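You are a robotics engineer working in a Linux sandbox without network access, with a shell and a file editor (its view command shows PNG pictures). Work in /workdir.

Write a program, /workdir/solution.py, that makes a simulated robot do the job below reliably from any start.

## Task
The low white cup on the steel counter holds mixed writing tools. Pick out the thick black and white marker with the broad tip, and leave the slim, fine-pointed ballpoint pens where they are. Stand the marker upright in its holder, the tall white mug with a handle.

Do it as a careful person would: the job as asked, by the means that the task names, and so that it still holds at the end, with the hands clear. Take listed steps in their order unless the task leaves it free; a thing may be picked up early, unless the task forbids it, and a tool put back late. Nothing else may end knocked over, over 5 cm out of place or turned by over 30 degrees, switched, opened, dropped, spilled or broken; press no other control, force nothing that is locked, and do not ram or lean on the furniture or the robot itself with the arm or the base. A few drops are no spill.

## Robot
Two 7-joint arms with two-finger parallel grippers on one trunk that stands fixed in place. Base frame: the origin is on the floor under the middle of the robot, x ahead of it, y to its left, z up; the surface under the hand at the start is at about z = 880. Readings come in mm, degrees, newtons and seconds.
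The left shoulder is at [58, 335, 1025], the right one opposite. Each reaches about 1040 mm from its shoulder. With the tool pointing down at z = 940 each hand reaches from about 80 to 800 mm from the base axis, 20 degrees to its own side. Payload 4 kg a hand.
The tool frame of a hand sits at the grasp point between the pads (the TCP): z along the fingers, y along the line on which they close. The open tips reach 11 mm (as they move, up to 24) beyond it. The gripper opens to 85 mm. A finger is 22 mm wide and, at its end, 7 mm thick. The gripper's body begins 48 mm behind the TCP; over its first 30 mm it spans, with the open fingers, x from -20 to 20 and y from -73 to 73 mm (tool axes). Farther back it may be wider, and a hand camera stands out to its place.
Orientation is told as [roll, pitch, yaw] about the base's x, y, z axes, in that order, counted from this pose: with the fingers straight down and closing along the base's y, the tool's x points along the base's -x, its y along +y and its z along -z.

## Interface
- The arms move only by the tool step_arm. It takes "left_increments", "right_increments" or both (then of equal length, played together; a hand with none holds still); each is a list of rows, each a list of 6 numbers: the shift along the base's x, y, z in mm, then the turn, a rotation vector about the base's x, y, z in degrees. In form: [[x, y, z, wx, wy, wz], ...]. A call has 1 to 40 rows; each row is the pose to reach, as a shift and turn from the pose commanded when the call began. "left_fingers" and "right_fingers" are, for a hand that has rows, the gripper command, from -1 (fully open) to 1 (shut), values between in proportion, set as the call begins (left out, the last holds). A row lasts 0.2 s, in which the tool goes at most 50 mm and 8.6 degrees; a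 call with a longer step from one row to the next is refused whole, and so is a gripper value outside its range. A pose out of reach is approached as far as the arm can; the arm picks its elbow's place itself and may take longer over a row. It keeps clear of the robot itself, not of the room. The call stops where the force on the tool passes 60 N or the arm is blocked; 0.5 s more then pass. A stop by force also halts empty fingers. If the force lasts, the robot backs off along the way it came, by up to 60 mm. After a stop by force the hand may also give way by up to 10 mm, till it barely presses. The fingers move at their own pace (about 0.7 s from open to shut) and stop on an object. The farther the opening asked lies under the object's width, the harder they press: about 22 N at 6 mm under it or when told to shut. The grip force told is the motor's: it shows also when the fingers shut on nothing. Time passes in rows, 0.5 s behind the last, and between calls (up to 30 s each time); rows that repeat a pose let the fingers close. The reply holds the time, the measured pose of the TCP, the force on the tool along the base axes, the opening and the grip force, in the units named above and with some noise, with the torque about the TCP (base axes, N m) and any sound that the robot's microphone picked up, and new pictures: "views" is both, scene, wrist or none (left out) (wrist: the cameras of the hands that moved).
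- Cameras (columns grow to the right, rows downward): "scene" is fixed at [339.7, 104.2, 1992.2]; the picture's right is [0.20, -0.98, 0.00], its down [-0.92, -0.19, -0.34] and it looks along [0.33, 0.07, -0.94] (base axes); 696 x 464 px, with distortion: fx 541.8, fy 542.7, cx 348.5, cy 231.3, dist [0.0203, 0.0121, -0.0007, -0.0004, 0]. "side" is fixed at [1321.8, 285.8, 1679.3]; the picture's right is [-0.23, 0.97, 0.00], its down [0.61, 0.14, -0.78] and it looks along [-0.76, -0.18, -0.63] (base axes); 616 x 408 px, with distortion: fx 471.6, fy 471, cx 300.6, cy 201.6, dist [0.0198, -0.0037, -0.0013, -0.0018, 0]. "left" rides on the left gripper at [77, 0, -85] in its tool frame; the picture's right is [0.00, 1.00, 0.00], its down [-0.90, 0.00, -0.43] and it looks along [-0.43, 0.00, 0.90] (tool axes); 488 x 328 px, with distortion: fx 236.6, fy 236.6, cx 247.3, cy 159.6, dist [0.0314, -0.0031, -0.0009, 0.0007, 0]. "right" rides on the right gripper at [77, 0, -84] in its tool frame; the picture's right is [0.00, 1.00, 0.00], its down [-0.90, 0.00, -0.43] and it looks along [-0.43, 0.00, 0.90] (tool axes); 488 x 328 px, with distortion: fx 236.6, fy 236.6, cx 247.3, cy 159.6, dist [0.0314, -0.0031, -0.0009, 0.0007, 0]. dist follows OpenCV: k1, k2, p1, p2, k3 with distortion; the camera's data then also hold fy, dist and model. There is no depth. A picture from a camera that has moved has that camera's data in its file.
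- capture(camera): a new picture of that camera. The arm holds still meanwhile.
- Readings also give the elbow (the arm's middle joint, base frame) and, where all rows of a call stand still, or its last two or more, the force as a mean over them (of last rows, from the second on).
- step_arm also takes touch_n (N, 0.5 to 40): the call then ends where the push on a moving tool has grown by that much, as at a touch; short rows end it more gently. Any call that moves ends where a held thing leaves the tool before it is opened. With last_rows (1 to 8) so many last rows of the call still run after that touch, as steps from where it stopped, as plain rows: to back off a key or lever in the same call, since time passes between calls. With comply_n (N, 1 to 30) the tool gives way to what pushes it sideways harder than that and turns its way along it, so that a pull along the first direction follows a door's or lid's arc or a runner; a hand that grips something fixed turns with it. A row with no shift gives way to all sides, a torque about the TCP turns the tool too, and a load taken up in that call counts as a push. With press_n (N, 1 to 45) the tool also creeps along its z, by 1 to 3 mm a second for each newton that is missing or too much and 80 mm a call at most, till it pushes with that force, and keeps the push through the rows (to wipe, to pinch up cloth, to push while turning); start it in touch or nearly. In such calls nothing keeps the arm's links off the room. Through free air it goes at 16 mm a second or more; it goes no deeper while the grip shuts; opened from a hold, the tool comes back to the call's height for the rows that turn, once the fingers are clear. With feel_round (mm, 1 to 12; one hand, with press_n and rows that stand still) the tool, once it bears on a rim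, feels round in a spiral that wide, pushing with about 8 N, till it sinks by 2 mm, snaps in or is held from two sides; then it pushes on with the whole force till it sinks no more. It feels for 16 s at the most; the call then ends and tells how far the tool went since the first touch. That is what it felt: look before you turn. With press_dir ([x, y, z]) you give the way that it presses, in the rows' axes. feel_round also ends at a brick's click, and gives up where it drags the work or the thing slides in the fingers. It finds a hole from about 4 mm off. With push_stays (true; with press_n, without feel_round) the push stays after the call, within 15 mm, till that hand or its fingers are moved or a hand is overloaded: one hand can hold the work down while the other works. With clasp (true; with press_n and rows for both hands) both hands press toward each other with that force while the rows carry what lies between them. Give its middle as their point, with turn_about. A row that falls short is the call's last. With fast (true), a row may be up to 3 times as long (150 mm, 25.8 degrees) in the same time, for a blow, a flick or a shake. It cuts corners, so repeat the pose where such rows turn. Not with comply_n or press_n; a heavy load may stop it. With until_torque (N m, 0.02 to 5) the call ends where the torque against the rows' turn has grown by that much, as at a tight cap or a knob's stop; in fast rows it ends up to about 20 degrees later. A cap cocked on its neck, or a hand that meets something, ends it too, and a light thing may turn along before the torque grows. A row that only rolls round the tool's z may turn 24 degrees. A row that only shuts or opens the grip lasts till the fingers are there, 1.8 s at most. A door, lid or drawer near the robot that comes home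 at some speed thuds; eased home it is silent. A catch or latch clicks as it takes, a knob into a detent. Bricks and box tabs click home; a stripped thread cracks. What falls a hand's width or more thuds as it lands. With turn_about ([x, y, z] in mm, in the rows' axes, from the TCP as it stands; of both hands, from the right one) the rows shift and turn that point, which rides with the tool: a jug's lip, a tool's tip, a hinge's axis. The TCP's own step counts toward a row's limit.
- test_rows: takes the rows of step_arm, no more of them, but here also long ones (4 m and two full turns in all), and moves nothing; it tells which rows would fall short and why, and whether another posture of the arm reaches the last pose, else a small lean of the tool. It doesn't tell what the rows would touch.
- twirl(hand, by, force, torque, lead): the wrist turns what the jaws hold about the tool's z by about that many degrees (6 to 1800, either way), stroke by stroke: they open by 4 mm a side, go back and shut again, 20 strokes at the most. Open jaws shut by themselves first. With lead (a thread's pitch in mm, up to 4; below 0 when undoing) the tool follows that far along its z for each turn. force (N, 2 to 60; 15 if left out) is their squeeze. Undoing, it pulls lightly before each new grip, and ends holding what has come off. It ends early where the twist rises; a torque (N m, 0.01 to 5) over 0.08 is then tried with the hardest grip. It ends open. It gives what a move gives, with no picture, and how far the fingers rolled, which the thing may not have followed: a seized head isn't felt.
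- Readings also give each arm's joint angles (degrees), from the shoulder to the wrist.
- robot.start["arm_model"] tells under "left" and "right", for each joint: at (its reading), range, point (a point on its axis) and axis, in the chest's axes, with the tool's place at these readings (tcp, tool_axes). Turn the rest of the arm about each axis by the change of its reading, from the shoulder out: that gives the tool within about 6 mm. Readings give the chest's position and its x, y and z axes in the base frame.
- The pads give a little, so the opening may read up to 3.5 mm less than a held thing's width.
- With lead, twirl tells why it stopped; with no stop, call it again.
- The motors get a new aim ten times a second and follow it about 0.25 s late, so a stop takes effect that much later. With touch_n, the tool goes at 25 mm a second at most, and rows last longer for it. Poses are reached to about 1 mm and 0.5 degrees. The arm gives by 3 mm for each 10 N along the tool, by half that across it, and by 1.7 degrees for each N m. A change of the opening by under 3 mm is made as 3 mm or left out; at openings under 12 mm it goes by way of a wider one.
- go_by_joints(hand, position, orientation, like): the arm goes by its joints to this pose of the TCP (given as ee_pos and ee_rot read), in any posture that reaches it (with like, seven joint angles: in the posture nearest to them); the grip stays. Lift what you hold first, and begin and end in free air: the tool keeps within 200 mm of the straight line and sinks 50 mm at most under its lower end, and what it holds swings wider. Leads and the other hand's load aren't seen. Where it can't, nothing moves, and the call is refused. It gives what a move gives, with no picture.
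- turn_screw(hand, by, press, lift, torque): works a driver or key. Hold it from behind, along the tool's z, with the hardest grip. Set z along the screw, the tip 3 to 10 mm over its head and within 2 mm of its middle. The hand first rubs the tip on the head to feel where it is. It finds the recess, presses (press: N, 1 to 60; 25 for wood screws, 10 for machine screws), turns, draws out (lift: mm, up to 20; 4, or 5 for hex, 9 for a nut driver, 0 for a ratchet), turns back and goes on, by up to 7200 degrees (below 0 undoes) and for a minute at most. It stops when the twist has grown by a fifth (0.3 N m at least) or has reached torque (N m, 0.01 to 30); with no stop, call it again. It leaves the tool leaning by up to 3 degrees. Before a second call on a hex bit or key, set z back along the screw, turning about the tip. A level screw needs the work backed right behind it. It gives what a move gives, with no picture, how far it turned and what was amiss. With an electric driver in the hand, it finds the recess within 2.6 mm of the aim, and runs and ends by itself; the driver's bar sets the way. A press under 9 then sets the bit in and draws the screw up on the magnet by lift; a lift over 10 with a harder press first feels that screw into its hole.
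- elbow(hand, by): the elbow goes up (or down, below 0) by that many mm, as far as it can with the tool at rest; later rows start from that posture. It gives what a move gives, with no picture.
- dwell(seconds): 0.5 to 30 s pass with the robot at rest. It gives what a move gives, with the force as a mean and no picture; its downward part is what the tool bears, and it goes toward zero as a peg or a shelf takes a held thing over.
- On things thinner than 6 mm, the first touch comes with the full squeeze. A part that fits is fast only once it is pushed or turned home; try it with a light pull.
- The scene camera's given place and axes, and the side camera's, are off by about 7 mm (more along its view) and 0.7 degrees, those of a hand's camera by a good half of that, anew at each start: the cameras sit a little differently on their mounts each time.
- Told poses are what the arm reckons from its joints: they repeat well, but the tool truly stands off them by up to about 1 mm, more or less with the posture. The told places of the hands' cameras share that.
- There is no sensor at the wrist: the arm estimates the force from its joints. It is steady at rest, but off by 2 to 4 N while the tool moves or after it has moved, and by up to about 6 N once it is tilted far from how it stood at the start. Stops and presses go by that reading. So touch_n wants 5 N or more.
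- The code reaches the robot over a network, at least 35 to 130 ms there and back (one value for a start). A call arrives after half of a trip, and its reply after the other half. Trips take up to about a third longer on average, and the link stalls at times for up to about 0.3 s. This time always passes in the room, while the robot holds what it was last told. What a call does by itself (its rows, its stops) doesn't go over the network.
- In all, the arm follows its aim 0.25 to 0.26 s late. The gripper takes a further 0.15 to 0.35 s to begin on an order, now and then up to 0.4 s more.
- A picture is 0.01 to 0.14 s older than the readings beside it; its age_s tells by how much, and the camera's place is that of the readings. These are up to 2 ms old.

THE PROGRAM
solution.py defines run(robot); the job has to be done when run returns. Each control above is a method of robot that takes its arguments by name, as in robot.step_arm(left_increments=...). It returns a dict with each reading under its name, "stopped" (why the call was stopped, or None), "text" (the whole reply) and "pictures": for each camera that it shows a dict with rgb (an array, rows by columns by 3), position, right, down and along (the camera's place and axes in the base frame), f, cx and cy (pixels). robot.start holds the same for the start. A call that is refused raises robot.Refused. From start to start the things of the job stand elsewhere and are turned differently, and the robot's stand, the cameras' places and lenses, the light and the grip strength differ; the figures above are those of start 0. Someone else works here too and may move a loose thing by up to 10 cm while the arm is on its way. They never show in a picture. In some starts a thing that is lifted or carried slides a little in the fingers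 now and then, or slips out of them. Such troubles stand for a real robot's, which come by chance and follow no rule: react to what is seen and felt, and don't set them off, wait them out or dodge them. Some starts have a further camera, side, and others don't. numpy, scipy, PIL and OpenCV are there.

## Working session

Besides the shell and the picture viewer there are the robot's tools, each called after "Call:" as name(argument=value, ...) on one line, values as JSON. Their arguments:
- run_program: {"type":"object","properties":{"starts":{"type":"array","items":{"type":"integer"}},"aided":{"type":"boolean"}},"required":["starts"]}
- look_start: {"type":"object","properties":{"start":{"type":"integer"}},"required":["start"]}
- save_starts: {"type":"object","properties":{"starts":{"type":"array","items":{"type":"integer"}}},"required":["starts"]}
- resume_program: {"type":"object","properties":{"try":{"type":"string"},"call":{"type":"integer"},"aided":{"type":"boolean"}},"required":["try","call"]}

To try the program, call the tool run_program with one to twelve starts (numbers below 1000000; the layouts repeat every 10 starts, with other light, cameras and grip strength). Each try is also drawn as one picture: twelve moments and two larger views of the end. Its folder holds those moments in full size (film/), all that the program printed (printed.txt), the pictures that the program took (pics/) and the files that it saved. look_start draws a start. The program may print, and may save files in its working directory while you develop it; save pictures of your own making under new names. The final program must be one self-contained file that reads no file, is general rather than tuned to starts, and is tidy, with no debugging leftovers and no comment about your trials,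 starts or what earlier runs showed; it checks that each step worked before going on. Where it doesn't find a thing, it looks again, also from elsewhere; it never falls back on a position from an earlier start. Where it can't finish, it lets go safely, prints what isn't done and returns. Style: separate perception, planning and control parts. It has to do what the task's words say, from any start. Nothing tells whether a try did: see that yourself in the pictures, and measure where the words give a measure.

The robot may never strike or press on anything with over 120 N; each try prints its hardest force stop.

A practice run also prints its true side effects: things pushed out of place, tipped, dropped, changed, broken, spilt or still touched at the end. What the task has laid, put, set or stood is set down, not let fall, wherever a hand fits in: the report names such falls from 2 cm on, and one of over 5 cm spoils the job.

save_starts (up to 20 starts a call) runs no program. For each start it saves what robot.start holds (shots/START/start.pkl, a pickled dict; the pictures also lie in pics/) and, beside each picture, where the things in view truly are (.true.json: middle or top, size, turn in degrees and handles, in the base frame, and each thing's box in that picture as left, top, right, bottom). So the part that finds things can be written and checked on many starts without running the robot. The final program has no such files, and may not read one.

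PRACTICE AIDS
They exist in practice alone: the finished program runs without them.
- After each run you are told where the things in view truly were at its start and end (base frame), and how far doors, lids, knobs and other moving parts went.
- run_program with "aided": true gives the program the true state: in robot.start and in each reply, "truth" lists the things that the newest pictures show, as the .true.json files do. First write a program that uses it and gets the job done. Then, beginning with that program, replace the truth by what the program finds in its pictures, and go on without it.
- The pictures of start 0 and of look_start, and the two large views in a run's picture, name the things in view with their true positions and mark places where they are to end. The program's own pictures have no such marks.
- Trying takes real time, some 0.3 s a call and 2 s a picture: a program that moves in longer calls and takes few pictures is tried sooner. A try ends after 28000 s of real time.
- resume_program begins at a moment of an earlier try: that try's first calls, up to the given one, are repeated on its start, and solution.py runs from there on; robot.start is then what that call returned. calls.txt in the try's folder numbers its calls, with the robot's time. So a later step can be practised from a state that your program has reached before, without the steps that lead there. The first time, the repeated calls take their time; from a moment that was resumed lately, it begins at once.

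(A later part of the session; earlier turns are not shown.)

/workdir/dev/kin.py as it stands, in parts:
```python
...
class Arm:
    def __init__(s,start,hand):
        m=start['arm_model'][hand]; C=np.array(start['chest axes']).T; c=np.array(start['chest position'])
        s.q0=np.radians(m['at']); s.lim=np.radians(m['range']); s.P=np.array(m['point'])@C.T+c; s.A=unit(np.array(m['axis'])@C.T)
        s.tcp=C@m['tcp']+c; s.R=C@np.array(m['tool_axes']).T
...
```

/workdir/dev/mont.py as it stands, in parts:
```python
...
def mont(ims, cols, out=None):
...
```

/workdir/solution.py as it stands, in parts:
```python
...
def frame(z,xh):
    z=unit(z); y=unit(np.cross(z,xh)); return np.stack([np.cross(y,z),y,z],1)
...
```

View /workdir/dev/m_a.png

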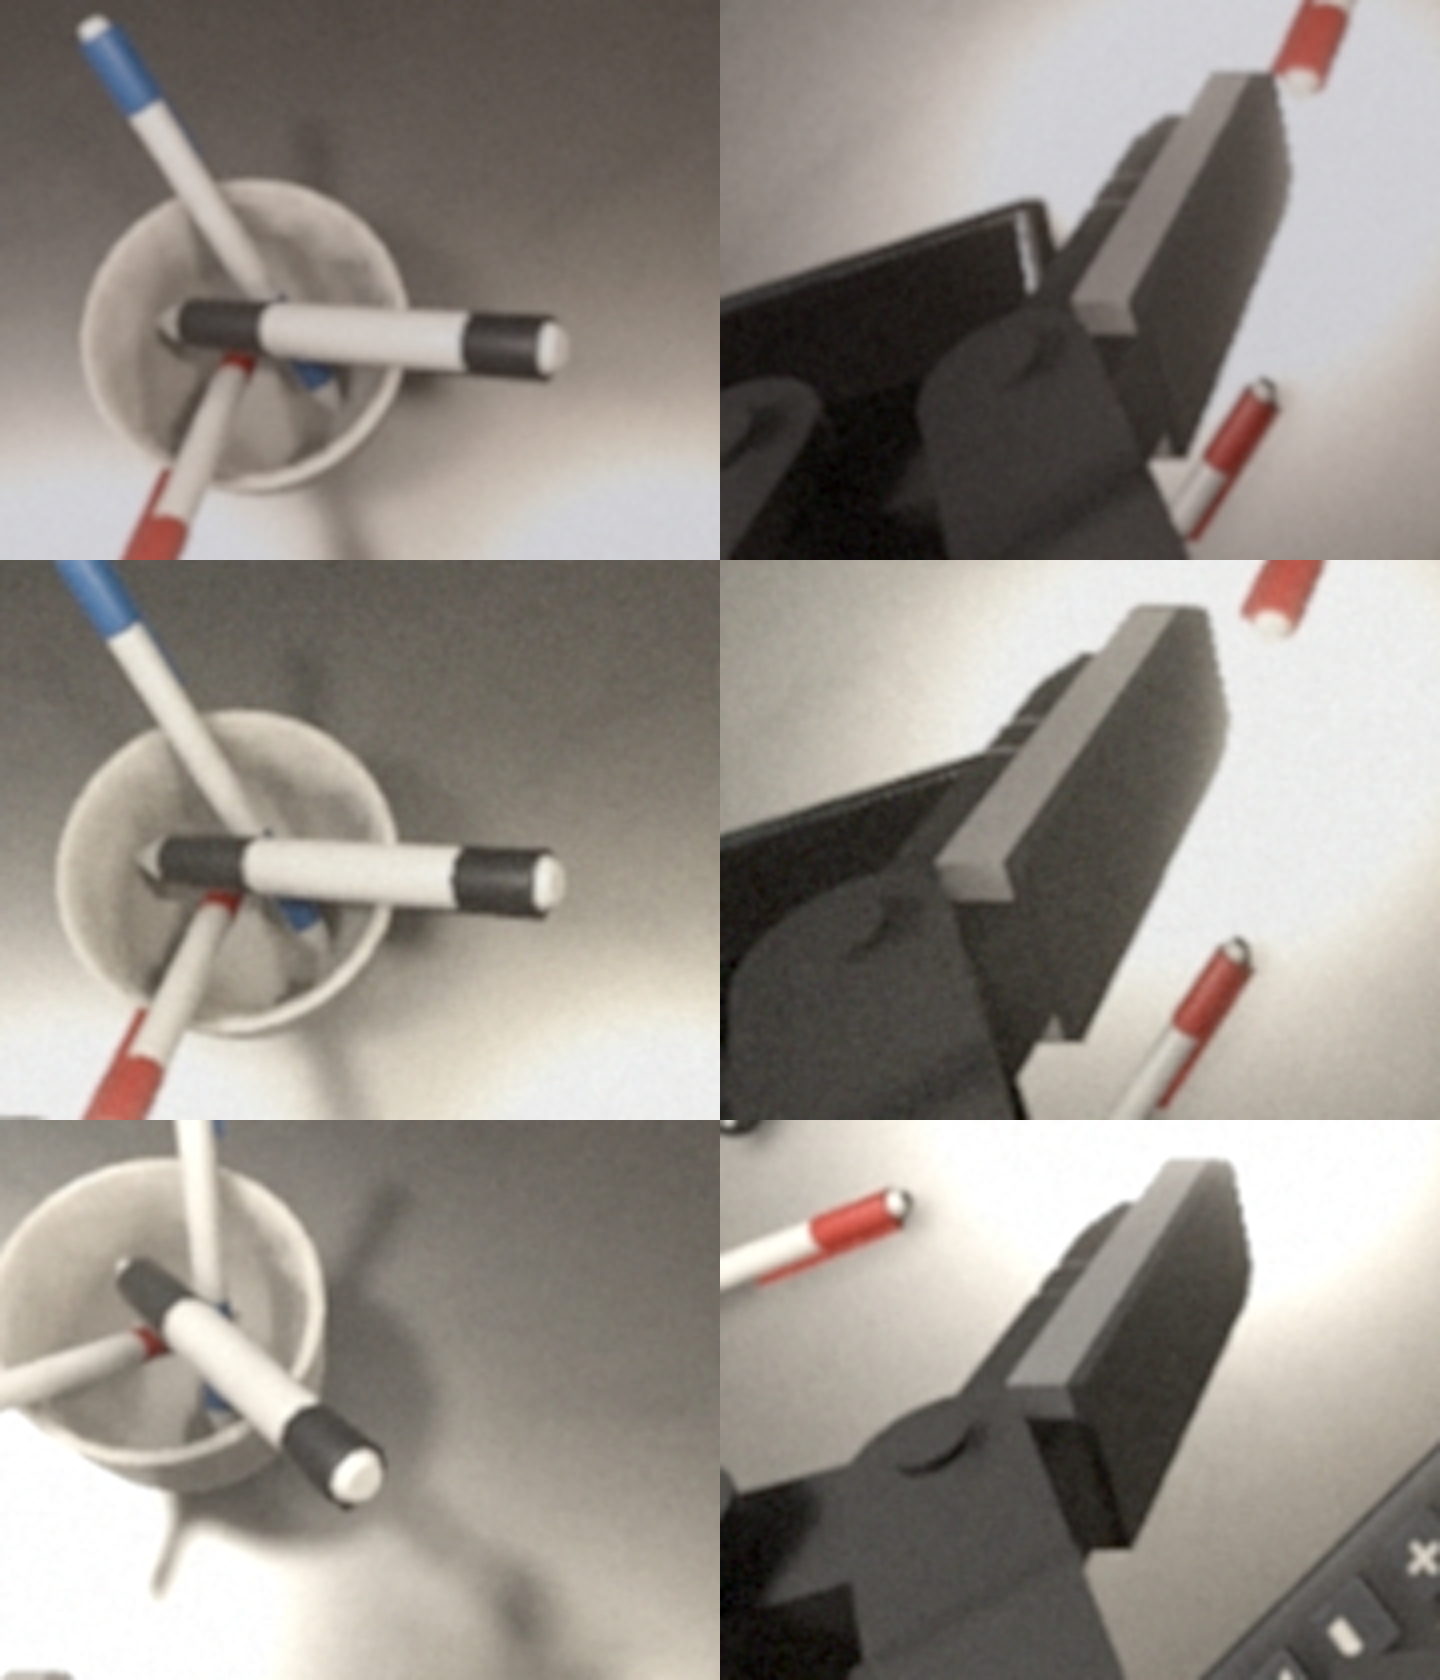

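```bash
cd /workdir; cat > dev/p1.py <<'E'
import copy
import itertools
from dataclasses import dataclass

import cv2
import numpy as np
from scipy.optimize import least_squares
from scipy.spatial.transform import Rotation

# Lengths are in mm and angles in degrees; places are in the base frame unless told otherwise.
UP = np.array([0.0, 0.0, 1.0])
TOOL_DOWN = np.diag([-1.0, 1.0, -1.0])
COUNTER_Z = 880.0
WORK_AREA = np.array([[330.0, -620.0], [1050.0, 560.0]])

# The marker, by distance from its blunt end: black cap, white barrel, black grip, tip.
MARKER_LENGTH = 140.0
CAP, BARREL, GRIP = (3.0, 24.0), (24.0, 92.0), (92.0, 126.0)
CAP_RADIUS, BARREL_RADIUS, GRIP_RADIUS = 8.5, 7.8, 8.3

# A pad of the wide open gripper, in the tool frame.
PAD_HALF_WIDTH, PAD_THICKNESS, PAD_Z = 11.0, 7.0, (-26.0, 11.0)
PAD_GAP = 0.0


def unit(v):
    v = np.asarray(v, float)
    return v / np.maximum(np.linalg.norm(v, axis=-1, keepdims=True), 1e-9)


def across(v, axis):
    """The direction of v without its part along a unit axis."""
    return unit(v - np.sum(v * axis, -1, keepdims=True) * axis)


def turn(degrees):
    return Rotation.from_rotvec(degrees, degrees=True).as_matrix()


def angle_between(a, b):
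    return np.degrees(np.arccos(np.clip(np.sum(unit(a) * unit(b), -1), -1, 1)))


@dataclass
class Pose:
    """A place and a rotation matrix whose columns are the tool's axes."""
    at: np.ndarray
    axes: np.ndarray

    def shifted(self, by):
        return Pose(self.at + by, self.axes)

    def to_base(self, points):
        return self.at + points @ self.axes.T

    def to_tool(self, points):
        return (points - self.at) @ self.axes


@dataclass
class Marker:
    """The blunt end and the unit axis that points from the tip to that end."""
    end: np.ndarray
    axis: np.ndarray

    def point(self, s):
        return self.end - np.multiply.outer(s, self.axis)

    def changed(self, by):
        """Shifted by by[:3] and swung about its middle by the two angles by[3:]."""
        first = across(np.eye(3)[np.argmin(np.abs(self.axis))], self.axis)
        axis = unit(self.axis + np.radians(by[3]) * first + np.radians(by[4]) * np.cross(self.axis, first))
        return Marker(self.point(MARKER_LENGTH / 2) + by[:3] + axis * MARKER_LENGTH / 2, axis)

    def reversed(self):
        """The same barrel with cap and grip exchanged."""
        return Marker(self.point(sum(BARREL)), -self.axis)


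def sample(image, uv):
    """Bilinear values of a one-channel image at pixels uv (..., 2); NaN outside it."""
    flat = np.nan_to_num(uv.reshape(-1, 2), nan=-9.0).astype(np.float32)
    padded = np.pad(flat, ((0, -len(flat) % 1024), (0, 0))).reshape(-1, 1024, 2)
    values = cv2.remap(image, padded, None, cv2.INTER_LINEAR, borderValue=float("nan"))
    return values.ravel()[:len(flat)].reshape(uv.shape[:-1])


class View:
    """A picture with its camera. A hand's picture also knows the tool's pose and opening."""

    def __init__(self, picture, tool=None, opening=None):
        self.tool, self.opening = tool, opening
        self.told = Pose(np.array(picture["position"], float),
                         np.array([picture[k] for k in ("right", "down", "along")], float).T)
        self.camera = self.told
        self.focal = np.array([picture["f"], picture.get("fy", picture["f"])], float)
        self.centre = np.array([picture["cx"], picture["cy"]], float)
        self.dist = np.array(picture.get("dist", np.zeros(5)), float)
        self.tolerance = 25.0 if tool is None else 8.0
        self.rgb = cv2.GaussianBlur(np.asarray(picture["rgb"], np.float32), (0, 0), 0.7)
        self.grey = self.rgb.mean(2)
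        self.light = np.log(self.rgb.max(2) + 10)
        self.free = np.ones(self.grey.shape, np.float32)
        if tool is not None:
            self._mask_fingers()

    def _mask_fingers(self):
        half, tip = self.opening / 2, finger_tip(self.opening)
        for side in (-1, 1):
            outline = [(x, side * y, z) for x, y, z in itertools.chain(
                itertools.product((-13, 14), (half - 3, half + 14), (tip + 4, tip - 38)),
                itertools.product((-19, 20), (half + 1, half + 25), (tip - 36,)))]
            arm = list(itertools.product((-19, 20), (side * (half + 1), side * (half + 25)), (tip - 36,)))
            arm += list(itertools.product((-19, 20), (side * 15, side * 73), (-55,)))
            for part in (outline, arm):
                hull = cv2.convexHull(self.project(self.tool.to_base(np.array(part, float))).astype(np.int32))
                cv2.fillConvexPoly(self.free, hull, 0.0)

    def corrected(self, mount):
        """This view with its camera shifted by mount[:3] and turned by mount[3:], in its own axes."""
        other = copy.copy(self)
        other.camera = Pose(self.told.to_base(mount[:3]), self.told.axes @ turn(mount[3:]))
        return other

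    def project(self, points):
        local = self.camera.to_tool(points)
        depth = np.maximum(local[..., 2:], 1.0)
        x, y = np.moveaxis(np.clip(local[..., :2] / depth, -2.5, 2.5), -1, 0)
        k1, k2, p1, p2, k3 = self.dist
        r2 = np.minimum(x * x + y * y, 2.0)
        gain = 1 + r2 * (k1 + r2 * (k2 + r2 * k3))
        bent = np.stack([x * gain + 2 * p1 * x * y + p2 * (r2 + 2 * x * x),
                         y * gain + p1 * (r2 + 2 * y * y) + 2 * p2 * x * y], -1)
        return self.centre + self.focal * bent

    def rays(self, uv):
        plain = ((np.asarray(uv, float) - self.centre) / self.focal).reshape(-1, 1, 2)
        plain = cv2.undistortPoints(plain, np.eye(3), self.dist).reshape(-1, 2)
        return unit(np.c_[plain, np.ones(len(plain))] @ self.camera.axes.T)

    def on_level(self, uv, z):
        """Where the rays through pixels meet the level plane at height z."""
        rays = self.rays(uv)
        return self.camera.at + rays * ((z - self.camera.at[2]) / np.minimum(rays[:, 2:], -1e-3))

    def shows(self, points):
        return sample(self.free, self.project(points)) > 0.5

    def pixels_per_mm(self, points):
        return self.focal[0] / np.maximum(self.camera.to_tool(points)[..., 2], 30.0)


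def finger_tip(opening):
    """How far the finger tips reach beyond the TCP."""
    return 24.0 - 13.0 * (opening / 85.0) ** 2.5


# ----- edges of known shapes -----

@dataclass
class Edges:
    """Points on an outline, each with its tangent and the side that is brighter (polarity 0: either)."""
    points: np.ndarray
    tangents: np.ndarray
    bright: np.ndarray
    polarity: np.ndarray

    @staticmethod
    def of(pieces):
        """Joins pieces of (points, tangent, bright side, polarity)."""
        columns = [[np.broadcast_to(part, piece[0].shape) for part in piece[:3]] for piece in pieces]
        polarity = np.concatenate([np.full(len(piece[0]), piece[3]) for piece in pieces])
        return Edges(*(np.concatenate(column) for column in zip(*columns)), polarity)

    def in_picture(self, view):
        """Pixels, and unit normals toward the bright side."""
        uv = view.project(self.points)
        normals = unit(view.project(self.points + self.tangents) - uv)[:, ::-1] * [1, -1]
        facing = np.sum(normals * (view.project(self.points + self.bright) - uv), 1, keepdims=True)
        return uv, np.where(facing < 0, -normals, normals)


def marker_edges(marker, view):
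    toward = across(view.camera.at - marker.end, marker.axis)
    sideways = np.cross(marker.axis, toward)
    pieces = []
    for (start, stop), radius, polarity in ((CAP, CAP_RADIUS, 1), (BARREL, BARREL_RADIUS, 0), (GRIP, GRIP_RADIUS, 1)):
        middles = marker.point(np.linspace(start + 3, stop - 3, 7))
        pieces += [(middles + radius * out, marker.axis, out, polarity) for out in (sideways, -sideways)]
    phi = np.radians(np.linspace(-45, 45, 5))[:, None]
    out, around = np.cos(phi) * toward + np.sin(phi) * sideways, np.cos(phi) * sideways - np.sin(phi) * toward
    for s, radius, white in ((CAP[1], CAP_RADIUS, -1), (GRIP[0], GRIP_RADIUS, 1), (GRIP[1], GRIP_RADIUS, -1)):
        pieces.append((marker.point(s) + radius * out, around, white * marker.axis, 1))
    return Edges.of(pieces)


def pad_edges(view):
    """The edges of both pads of the wide open gripper that its camera sees."""
    x, (rear, tip) = PAD_HALF_WIDTH, PAD_Z
    pieces = []
    for side in (-1, 1):
        inner, outer = side * (view.opening / 2 + PAD_GAP), side * (view.opening / 2 + PAD_GAP + PAD_THICKNESS)
        lines = (((x, inner, rear), (x, inner, tip), 8), ((-x, inner, rear), (-x, inner, tip), 8),
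                 ((x, outer, rear), (x, outer, tip), 6), ((-x, inner, tip), (x, inner, tip), 5),
                 ((x, inner, tip), (x, outer, tip), 4), ((x, inner, rear), (x, outer, rear), 3))
        for a, b, count in lines:
            a, b = view.tool.to_base(np.array([a, b], float))
            pieces.append((a + np.linspace(0.18, 0.82, count)[:, None] * (b - a), unit(b - a), UP, 0))
    return Edges.of(pieces)


def snap(view, edges, reach, occluded=True):
    """The picture's edge within reach pixels of each point: pixels, normals and weights (0: none found)."""
    uv, normals = edges.in_picture(view)
    steps = np.arange(-reach - 1, reach + 1.01, 0.5)
    lines = uv[:, None] + steps[:, None] * normals[:, None]
    beside = normals[:, None, ::-1] * [1, -1]
    profile = sum(sample(view.grey, lines + k * beside) for k in (-1, 0, 1)) / 3
    slope = np.nan_to_num(profile[:, 2:] - profile[:, :-2])
    slope = np.where(edges.polarity[:, None] == 0, np.abs(slope), slope)
    steps = steps[1:-1]
    peaked = (slope[:, 1:-1] >= slope[:, :-2]) & (slope[:, 1:-1] > slope[:, 2:])
    liked = np.where(peaked, slope[:, 1:-1], 0) * np.exp(-0.7 * (steps[1:-1] / reach) ** 2)
    best, rows = liked.argmax(1) + 1, np.arange(len(uv))
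    before, peak, after = (slope[rows, best + k] for k in (-1, 0, 1))
    offset = steps[best] + 0.25 * np.clip((after - before) / np.maximum(2 * peak - before - after, 1e-6), -1, 1)
    weights = np.clip((liked.max(1) - 1.5) / 6, 0, 1)
    if occluded:
        weights *= view.shows(edges.points)
    return uv + offset[:, None] * normals, normals, weights


def misses(view, edges, snapped):
    """Weighted pixel distances between the model's edges and the picture's."""
    targets, normals, weights = snapped
    return weights * np.sum((view.project(edges.points) - targets) * normals, 1)


def agreement(view, edges, occluded=True):
    """The share of the visible model edges that lie on an edge of the picture."""
    targets, _, weights = snap(view, edges, 3, occluded)
    near = np.linalg.norm(targets - view.project(edges.points), axis=1) < 1.3
    visible = view.shows(edges.points) if occluded else np.ones(len(near), bool)
    return np.sum(near & (weights > 0.2)) / max(visible.sum(), 0.6 * len(near))


MOUNT_SPREAD = np.array([3.0, 3.0, 3.0, 0.35, 0.35, 0.35])


def coarse_mount(views):
    """The camera's sideways shift that best lays the pads' outline on the pictures."""
    shifts = np.array(list(itertools.product(np.arange(-10, 10.1, 0.5), repeat=2)))
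    score = np.zeros(len(shifts))
    for view in views:
        edges = pad_edges(view)
        _, normals = edges.in_picture(view)
        uv = view.project(edges.points - (shifts @ view.camera.axes[:, :2].T)[:, None])
        step = np.abs(sample(view.light, uv + 1.5 * normals) - sample(view.light, uv - 1.5 * normals))
        score += np.minimum(np.nan_to_num(step), 0.3).sum(1)
    return np.r_[shifts[score.argmax()], np.zeros(4)]


def fit_mount(views):
    """How a hand's camera truly sits, from its pictures of the wide open fingers."""
    mount = coarse_mount(views)
    edges = [pad_edges(view) for view in views]
    for reach in (5, 3, 2):
        snapped = [snap(view.corrected(mount), e, reach, occluded=False) for view, e in zip(views, edges)]

        def residuals(m):
            parts = [misses(view.corrected(m), e, s) for view, e, s in zip(views, edges, snapped)]
            return np.concatenate(parts + [0.7 * m / MOUNT_SPREAD])

        mount = least_squares(residuals, mount, loss="soft_l1", f_scale=0.5).x
    return mount


def fit_marker(views, marker):
    """Lays the marker's outline on the edges in several pictures."""
    for reach_mm in (7, 5, 3, 2):
        snapped = [snap(view, marker_edges(marker, view), max(2, round(reach_mm * view.pixels_per_mm(marker.end))))
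                   for view in views]

        def residuals(by):
            moved = marker.changed(by)
            parts = [misses(view, marker_edges(moved, view), s) for view, s in zip(views, snapped)]
            return np.concatenate(parts + [0.02 * by])

        marker = marker.changed(least_squares(residuals, np.zeros(5), loss="soft_l1", f_scale=0.5).x)
    return marker
E
cat > dev/data.py <<'E'
import pickle, glob, numpy as np, cv2, sys
from scipy.spatial.transform import Rotation
def things(r):
    T=r.get('truth',[]); return T if isinstance(T,list) else T['things']
def tmarker(r):
    t=[t for t in things(r) if t['name']=='board marker']; return t[0] if t else None
def tmug(r):
    t=[t for t in things(r) if t['name']=='mug' and 'top' in t]; return np.array(t[0]['top']) if t else None
def logs(pat='runs/003_start*'):
    return {d:pickle.load(open(d+'/log.pkl','rb')) for d in sorted(glob.glob('/workdir/'+pat))}
def mkview(S,r,cam='right'):
    if cam in ('left','right'):
        tool=S.Pose(np.array(r[cam+'_ee_pos']),Rotation.from_euler('xyz',r[cam+'_ee_rot'],degrees=True).as_matrix()@S.TOOL_DOWN)
        return S.View(r['pictures'][cam],tool,r[cam+'_grip_width'])
    return S.View(r['pictures'][cam])
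def draw(view,pts,k=3,col=(0,255,0),im=None):
    if im is None: im=cv2.resize(view.rgb[...,::-1].clip(0,255).astype(np.uint8),None,fx=k,fy=k,interpolation=cv2.INTER_CUBIC)
    for u,v in pts: cv2.circle(im,(int(round((u+.5)*k-.5)),int(round((v+.5)*k-.5))),1,col,-1)
    return im
E
cat > dev/fitgeo.py <<'E'
import sys; sys.path.insert(0,'/workdir/dev')
import p1 as S
from data import *; from mont import *
from scipy.optimize import least_squares
np.set_printoptions(precision=2,suppress=True,linewidth=150)
R=[]
for d,L in logs().items():
    V=[mkview(S,r) for r in L if r.get('tag') in('survey','look1','look2')]
    R.append((V,np.array(tmarker(L[0])['centre'])))
def setg(g):
    S.PAD_HALF_WIDTH,S.PAD_THICKNESS,S.PAD_Z,S.PAD_GAP=g[0],g[1],(g[2],g[3]),g[4]
    S.CAP=(3,g[5]);S.BARREL=(g[5],g[6]);S.GRIP=(g[6],g[7]);S.CAP_RADIUS,S.BARREL_RADIUS,S.GRIP_RADIUS=g[8:11]
def mk(g,c):
    y,e=np.radians(g[11:13]); a=np.array([np.cos(y)*np.cos(e),np.sin(y)*np.cos(e),np.sin(e)]); 
    n=S.unit(np.cross(a,S.UP)); return S.Marker(c+70*a+g[13]*n+g[14]*np.cross(n,a),a)
g=np.array([11,7,-26,11,0,24,92,126,8.5,7.8,8.3,-103,27,0,0.]); g0=g.copy()
sg=np.array([.3,1,3,1,1,9,9,9,2,2,2,3,5,2,2])
M=np.array([S.fit_mount(V) for V,c in R]); print(M)
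for reach in (6,4,2,2):
    setg(g)
    sn=[[(S.snap(v.corrected(m),S.pad_edges(v),reach,False),S.snap(v.corrected(m),S.marker_edges(mk(g,c),v.corrected(m)),reach)) for v in V] for (V,c),m in zip(R,M)]
    def res(x):
        g=x[:15]; setg(g); out=[(g-g0)/sg]
        for (V,c),m,s in zip(R,x[15:].reshape(-1,6),sn):
            o=[]
            for v,(a,b) in zip(V,s):
                v=v.corrected(m); o+=[S.misses(v,S.pad_edges(v),a),S.misses(v,S.marker_edges(mk(g,c),v),b)]
            out+=o+[m/S.MOUNT_SPREAD]
        return np.concatenate(out)
    r=least_squares(res,np.r_[g,M.ravel()],loss='soft_l1',f_scale=.5,max_nfev=8); g=r.x[:15]; M=r.x[15:].reshape(-1,6); print(g,r.cost)
print(M, M.mean(0), M.std(0))
setg(g)
ims=[]
for (V,c),m in list(zip(R,M))[:2]:
    v=V[1].corrected(m); im=draw(v,v.project(S.pad_edges(v).points),2); im[cv2.resize(v.free,None,fx=2,fy=2)<.5,0]+=40; ims.append(draw(v,v.project(S.marker_edges(mk(g,c),v).points),2,im=im))
mont(ims,2,'/workdir/dev/m_a.png')
E
time python3 dev/fitgeo.py
```

```text
[[ 1.48 -0.96  1.21 -0.41  0.42  0.1 ]
 [ 5.71 -1.01 -0.1   0.48 -2.32  0.03]
 [ 6.14 -0.08 -0.17  0.04 -2.5   0.33]
 [18.46 -1.19 -1.26 -0.16 -5.27  6.96]
 [-0.9  -3.43 -2.11 -0.2  -0.34  0.28]
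 [13.65  3.56  0.05  0.39 -4.18  4.48]
 [-2.57 -5.73 -1.25 -0.59 -0.21 -0.17]
 [ 3.47  1.16  0.47  1.34 -0.42  0.03]
 [ 3.35  7.5  -2.38  2.59 -0.51  0.05]
 [-4.62  8.47  2.68  2.74  0.3   0.05]
 [ 6.67 -4.66  1.58  0.31 -2.12  0.18]
 [ 1.62  5.08  1.23 -1.08 -0.08 -0.18]]
[  11.56    5.75  -30.21    6.46   -0.46   23.39   91.59  127.02    8.46    7.6     9.25 -103.63   28.75   -0.58    0.6 ] 2536.9736739507553
[  11.65    5.44  -30.06    6.47   -0.43   24.02   91.64  127.39    8.47    7.65   10.01 -103.56   29.08   -0.76   -0.62] 1496.6741448327557
[  11.83    5.23  -29.52    6.51   -0.18   24.29   91.2   126.72    8.52    7.66   10.04 -103.35   28.79   -1.02   -1.72] 706.1748840687069
[  11.92    5.17  -29.22    6.65   -0.08   24.19   90.55  125.42    8.57    7.64   10.   -103.27   28.44   -1.16   -1.7 ] 649.9086447452501
[[ 1.79  1.32  0.5  -0.01  0.04 -0.09]
 [ 2.64 -0.95  0.54 -0.47 -0.83  0.06]
 [ 2.28  0.53 -0.08 -0.6  -0.63  0.27]
 [17.86  2.72 -4.68  0.54 -5.58  6.6 ]
 [-0.8  -1.53 -4.49  0.01 -0.16  0.49]
 [ 8.02  5.43 -3.03  0.3  -2.42  2.89]
 [-2.04 -3.16 -1.75 -0.17 -0.4  -0.09]
 [ 1.45  1.31 -0.82  0.42  0.58  0.16]
 [ 3.85  8.59 -2.25  2.38 -0.74  0.37]
 [-0.08  6.38  0.88  0.94 -1.41  1.43]
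 [ 4.59 -4.14  1.87 -0.52 -1.13  0.18]
 [-1.9   9.34 -2.15  0.95  1.14 -1.39]] [ 3.14  2.15 -1.29  0.32 -0.96  0.91] [5.22 4.25 2.03 0.8  1.65 1.97]
real	0m53.298s
user	0m55.965s
sys	0m0.460s
```

View /workdir/dev/m_a.png

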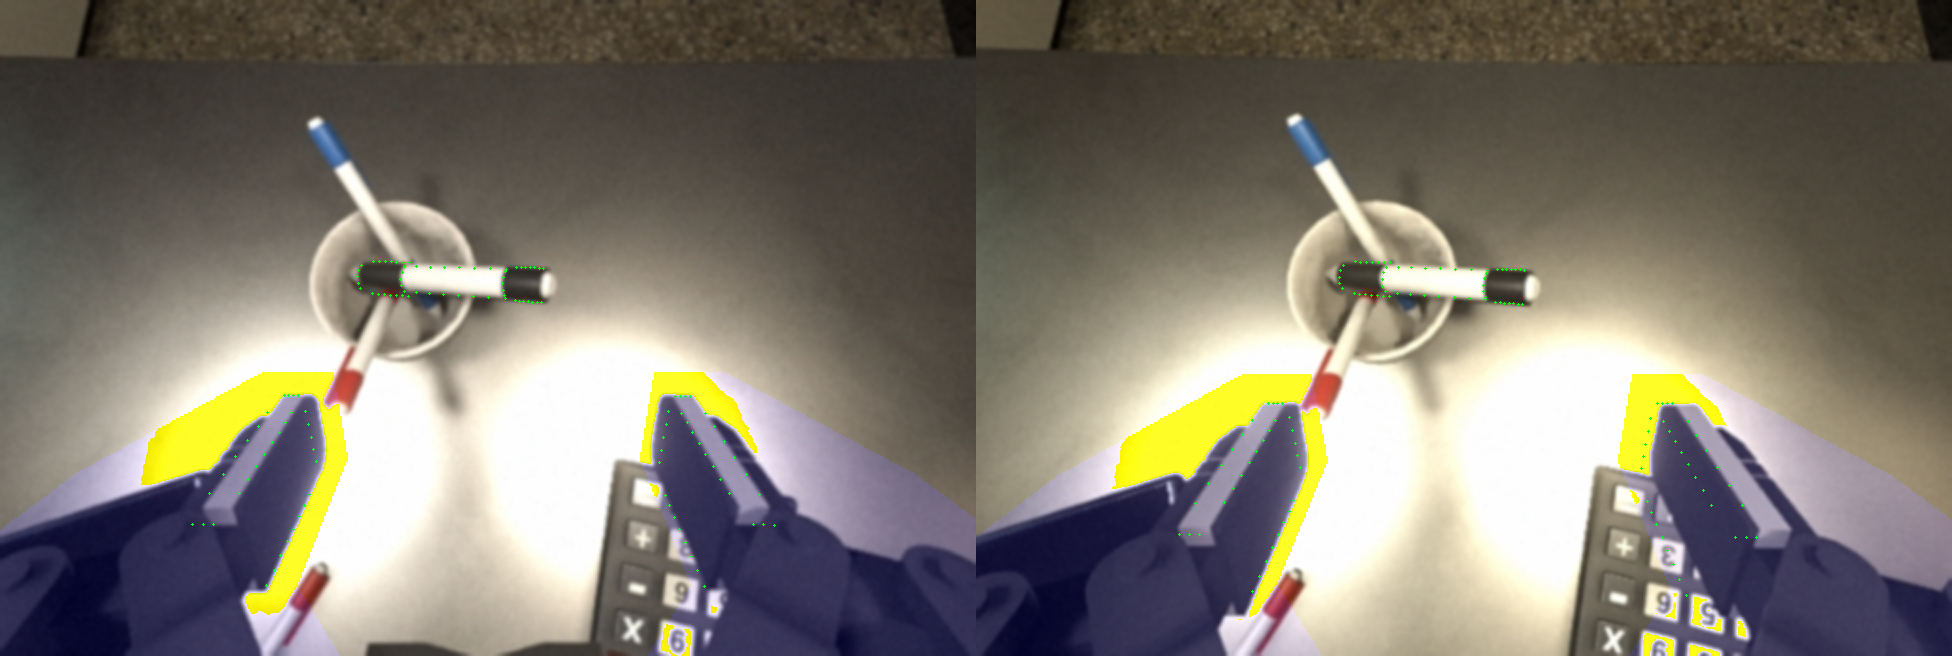

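```bash
cd /workdir; cat > dev/t.py <<'E'
import sys; sys.path.insert(0,'/workdir/dev')
import p1 as S
from data import *; from mont import *
from scipy.optimize import least_squares
np.set_printoptions(precision=2,suppress=True,linewidth=150)
S.CAP=(3,24);S.BARREL=(24,91);S.GRIP=(91,126);S.CAP_RADIUS,S.BARREL_RADIUS,S.GRIP_RADIUS=8.5,7.7,8.4
y,e=np.radians([-103.3,28]); a=np.array([np.cos(y)*np.cos(e),np.sin(y)*np.cos(e),np.sin(e)])
acc=[0,0];M=[]
for d,L in logs().items():
    V=[mkview(S,r) for r in L if r.get('tag') in('survey','look1','look2')]
    mk=S.Marker(np.array(tmarker(L[0])['centre'])+70*a,a); m=np.zeros(6)
    for reach in (9,6,4,2):
        E=[S.marker_edges(mk,v.corrected(m)) for v in V]; sn=[S.snap(v.corrected(m),e,reach) for v,e in zip(V,E)]
        m=least_squares(lambda m:np.concatenate([S.misses(v.corrected(m),e,s) for v,e,s in zip(V,E,sn)]+[2*m/S.MOUNT_SPREAD]),m,loss='soft_l1',f_scale=.5).x
    print(m,[round(S.agreement(v.corrected(m),e),2) for v,e in zip(V,E)]); M.append(m)
    for v in V:
        v=v.corrected(m)
        Z,Y=np.mgrid[20:-50:-.1,30:70:.1]; X2,Z2=np.mgrid[20:-20:-.1,20:-50:-.1]
        for s in (-1,1):
            acc[0]=acc[0]+np.nan_to_num(S.sample(v.light,v.project(v.tool.to_base(np.stack([11+0*Y,s*Y,Z],-1)))),nan=3)
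            acc[1]=acc[1]+np.nan_to_num(S.sample(v.light,v.project(v.tool.to_base(np.stack([X2,s*42.55+0*X2,Z2],-1)))),nan=3)
print(np.mean(M,0),np.std(M,0))
ims=[]
for A in acc:
    A=cv2.cvtColor(cv2.normalize(A,None,0,255,cv2.NORM_MINMAX).astype(np.uint8),cv2.COLOR_GRAY2BGR); A[::100,::4]=(0,255,0); A[::4,::100]=(0,255,0); ims.append(A)
mont(ims,2,'/workdir/dev/m_a.png')
E
python3 dev/t.py
```

```text
[ 0.42  0.99 -2.29 -0.3   0.22 -0.02] [np.float64(0.6), np.float64(0.82), np.float64(0.93)]
[-3.99 -0.33  0.63 -0.48  0.53 -0.07] [np.float64(0.74), np.float64(0.89), np.float64(0.93)]
[-2.29  1.96  0.82 -0.37  0.17  0.28] [np.float64(0.63), np.float64(0.86), np.float64(0.93)]
[-4.35 -2.72  8.87 -0.37  0.03 -0.05] [np.float64(0.74), np.float64(0.88), np.float64(0.93)]
[-1.75 -0.66 -9.14 -0.05  0.1   0.48] [np.float64(0.58), np.float64(0.84), np.float64(0.89)]
[-2.75  0.23  2.39 -0.9   0.4   0.17] [np.float64(0.65), np.float64(0.89), np.float64(0.95)]
[-3.55 -2.54 -5.6  -0.26 -0.12 -0.11] [np.float64(0.63), np.float64(0.81), np.float64(0.93)]
[ 1.27 -2.65 -1.46 -0.6   0.42  0.01] [np.float64(0.68), np.float64(0.81), np.float64(0.93)]
[ 0.06  2.04 -3.5  -0.53  0.28 -0.09] [np.float64(0.58), np.float64(0.82), np.float64(0.88)]
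[-6.91  0.39  0.78 -0.9   0.47 -0.31] [np.float64(0.67), np.float64(0.88), np.float64(0.91)]
[-2.42 -1.67  0.21 -0.13  0.36 -0.01] [np.float64(0.74), np.float64(0.86), np.float64(0.91)]
[ 1.17  5.26  0.37 -0.06 -0.22 -0.01] [np.float64(0.33), np.float64(0.67), np.float64(0.79)]
[-2.09  0.03 -0.66 -0.41  0.22  0.02] [2.37 2.26 4.24 0.27 0.23 0.2 ]
```

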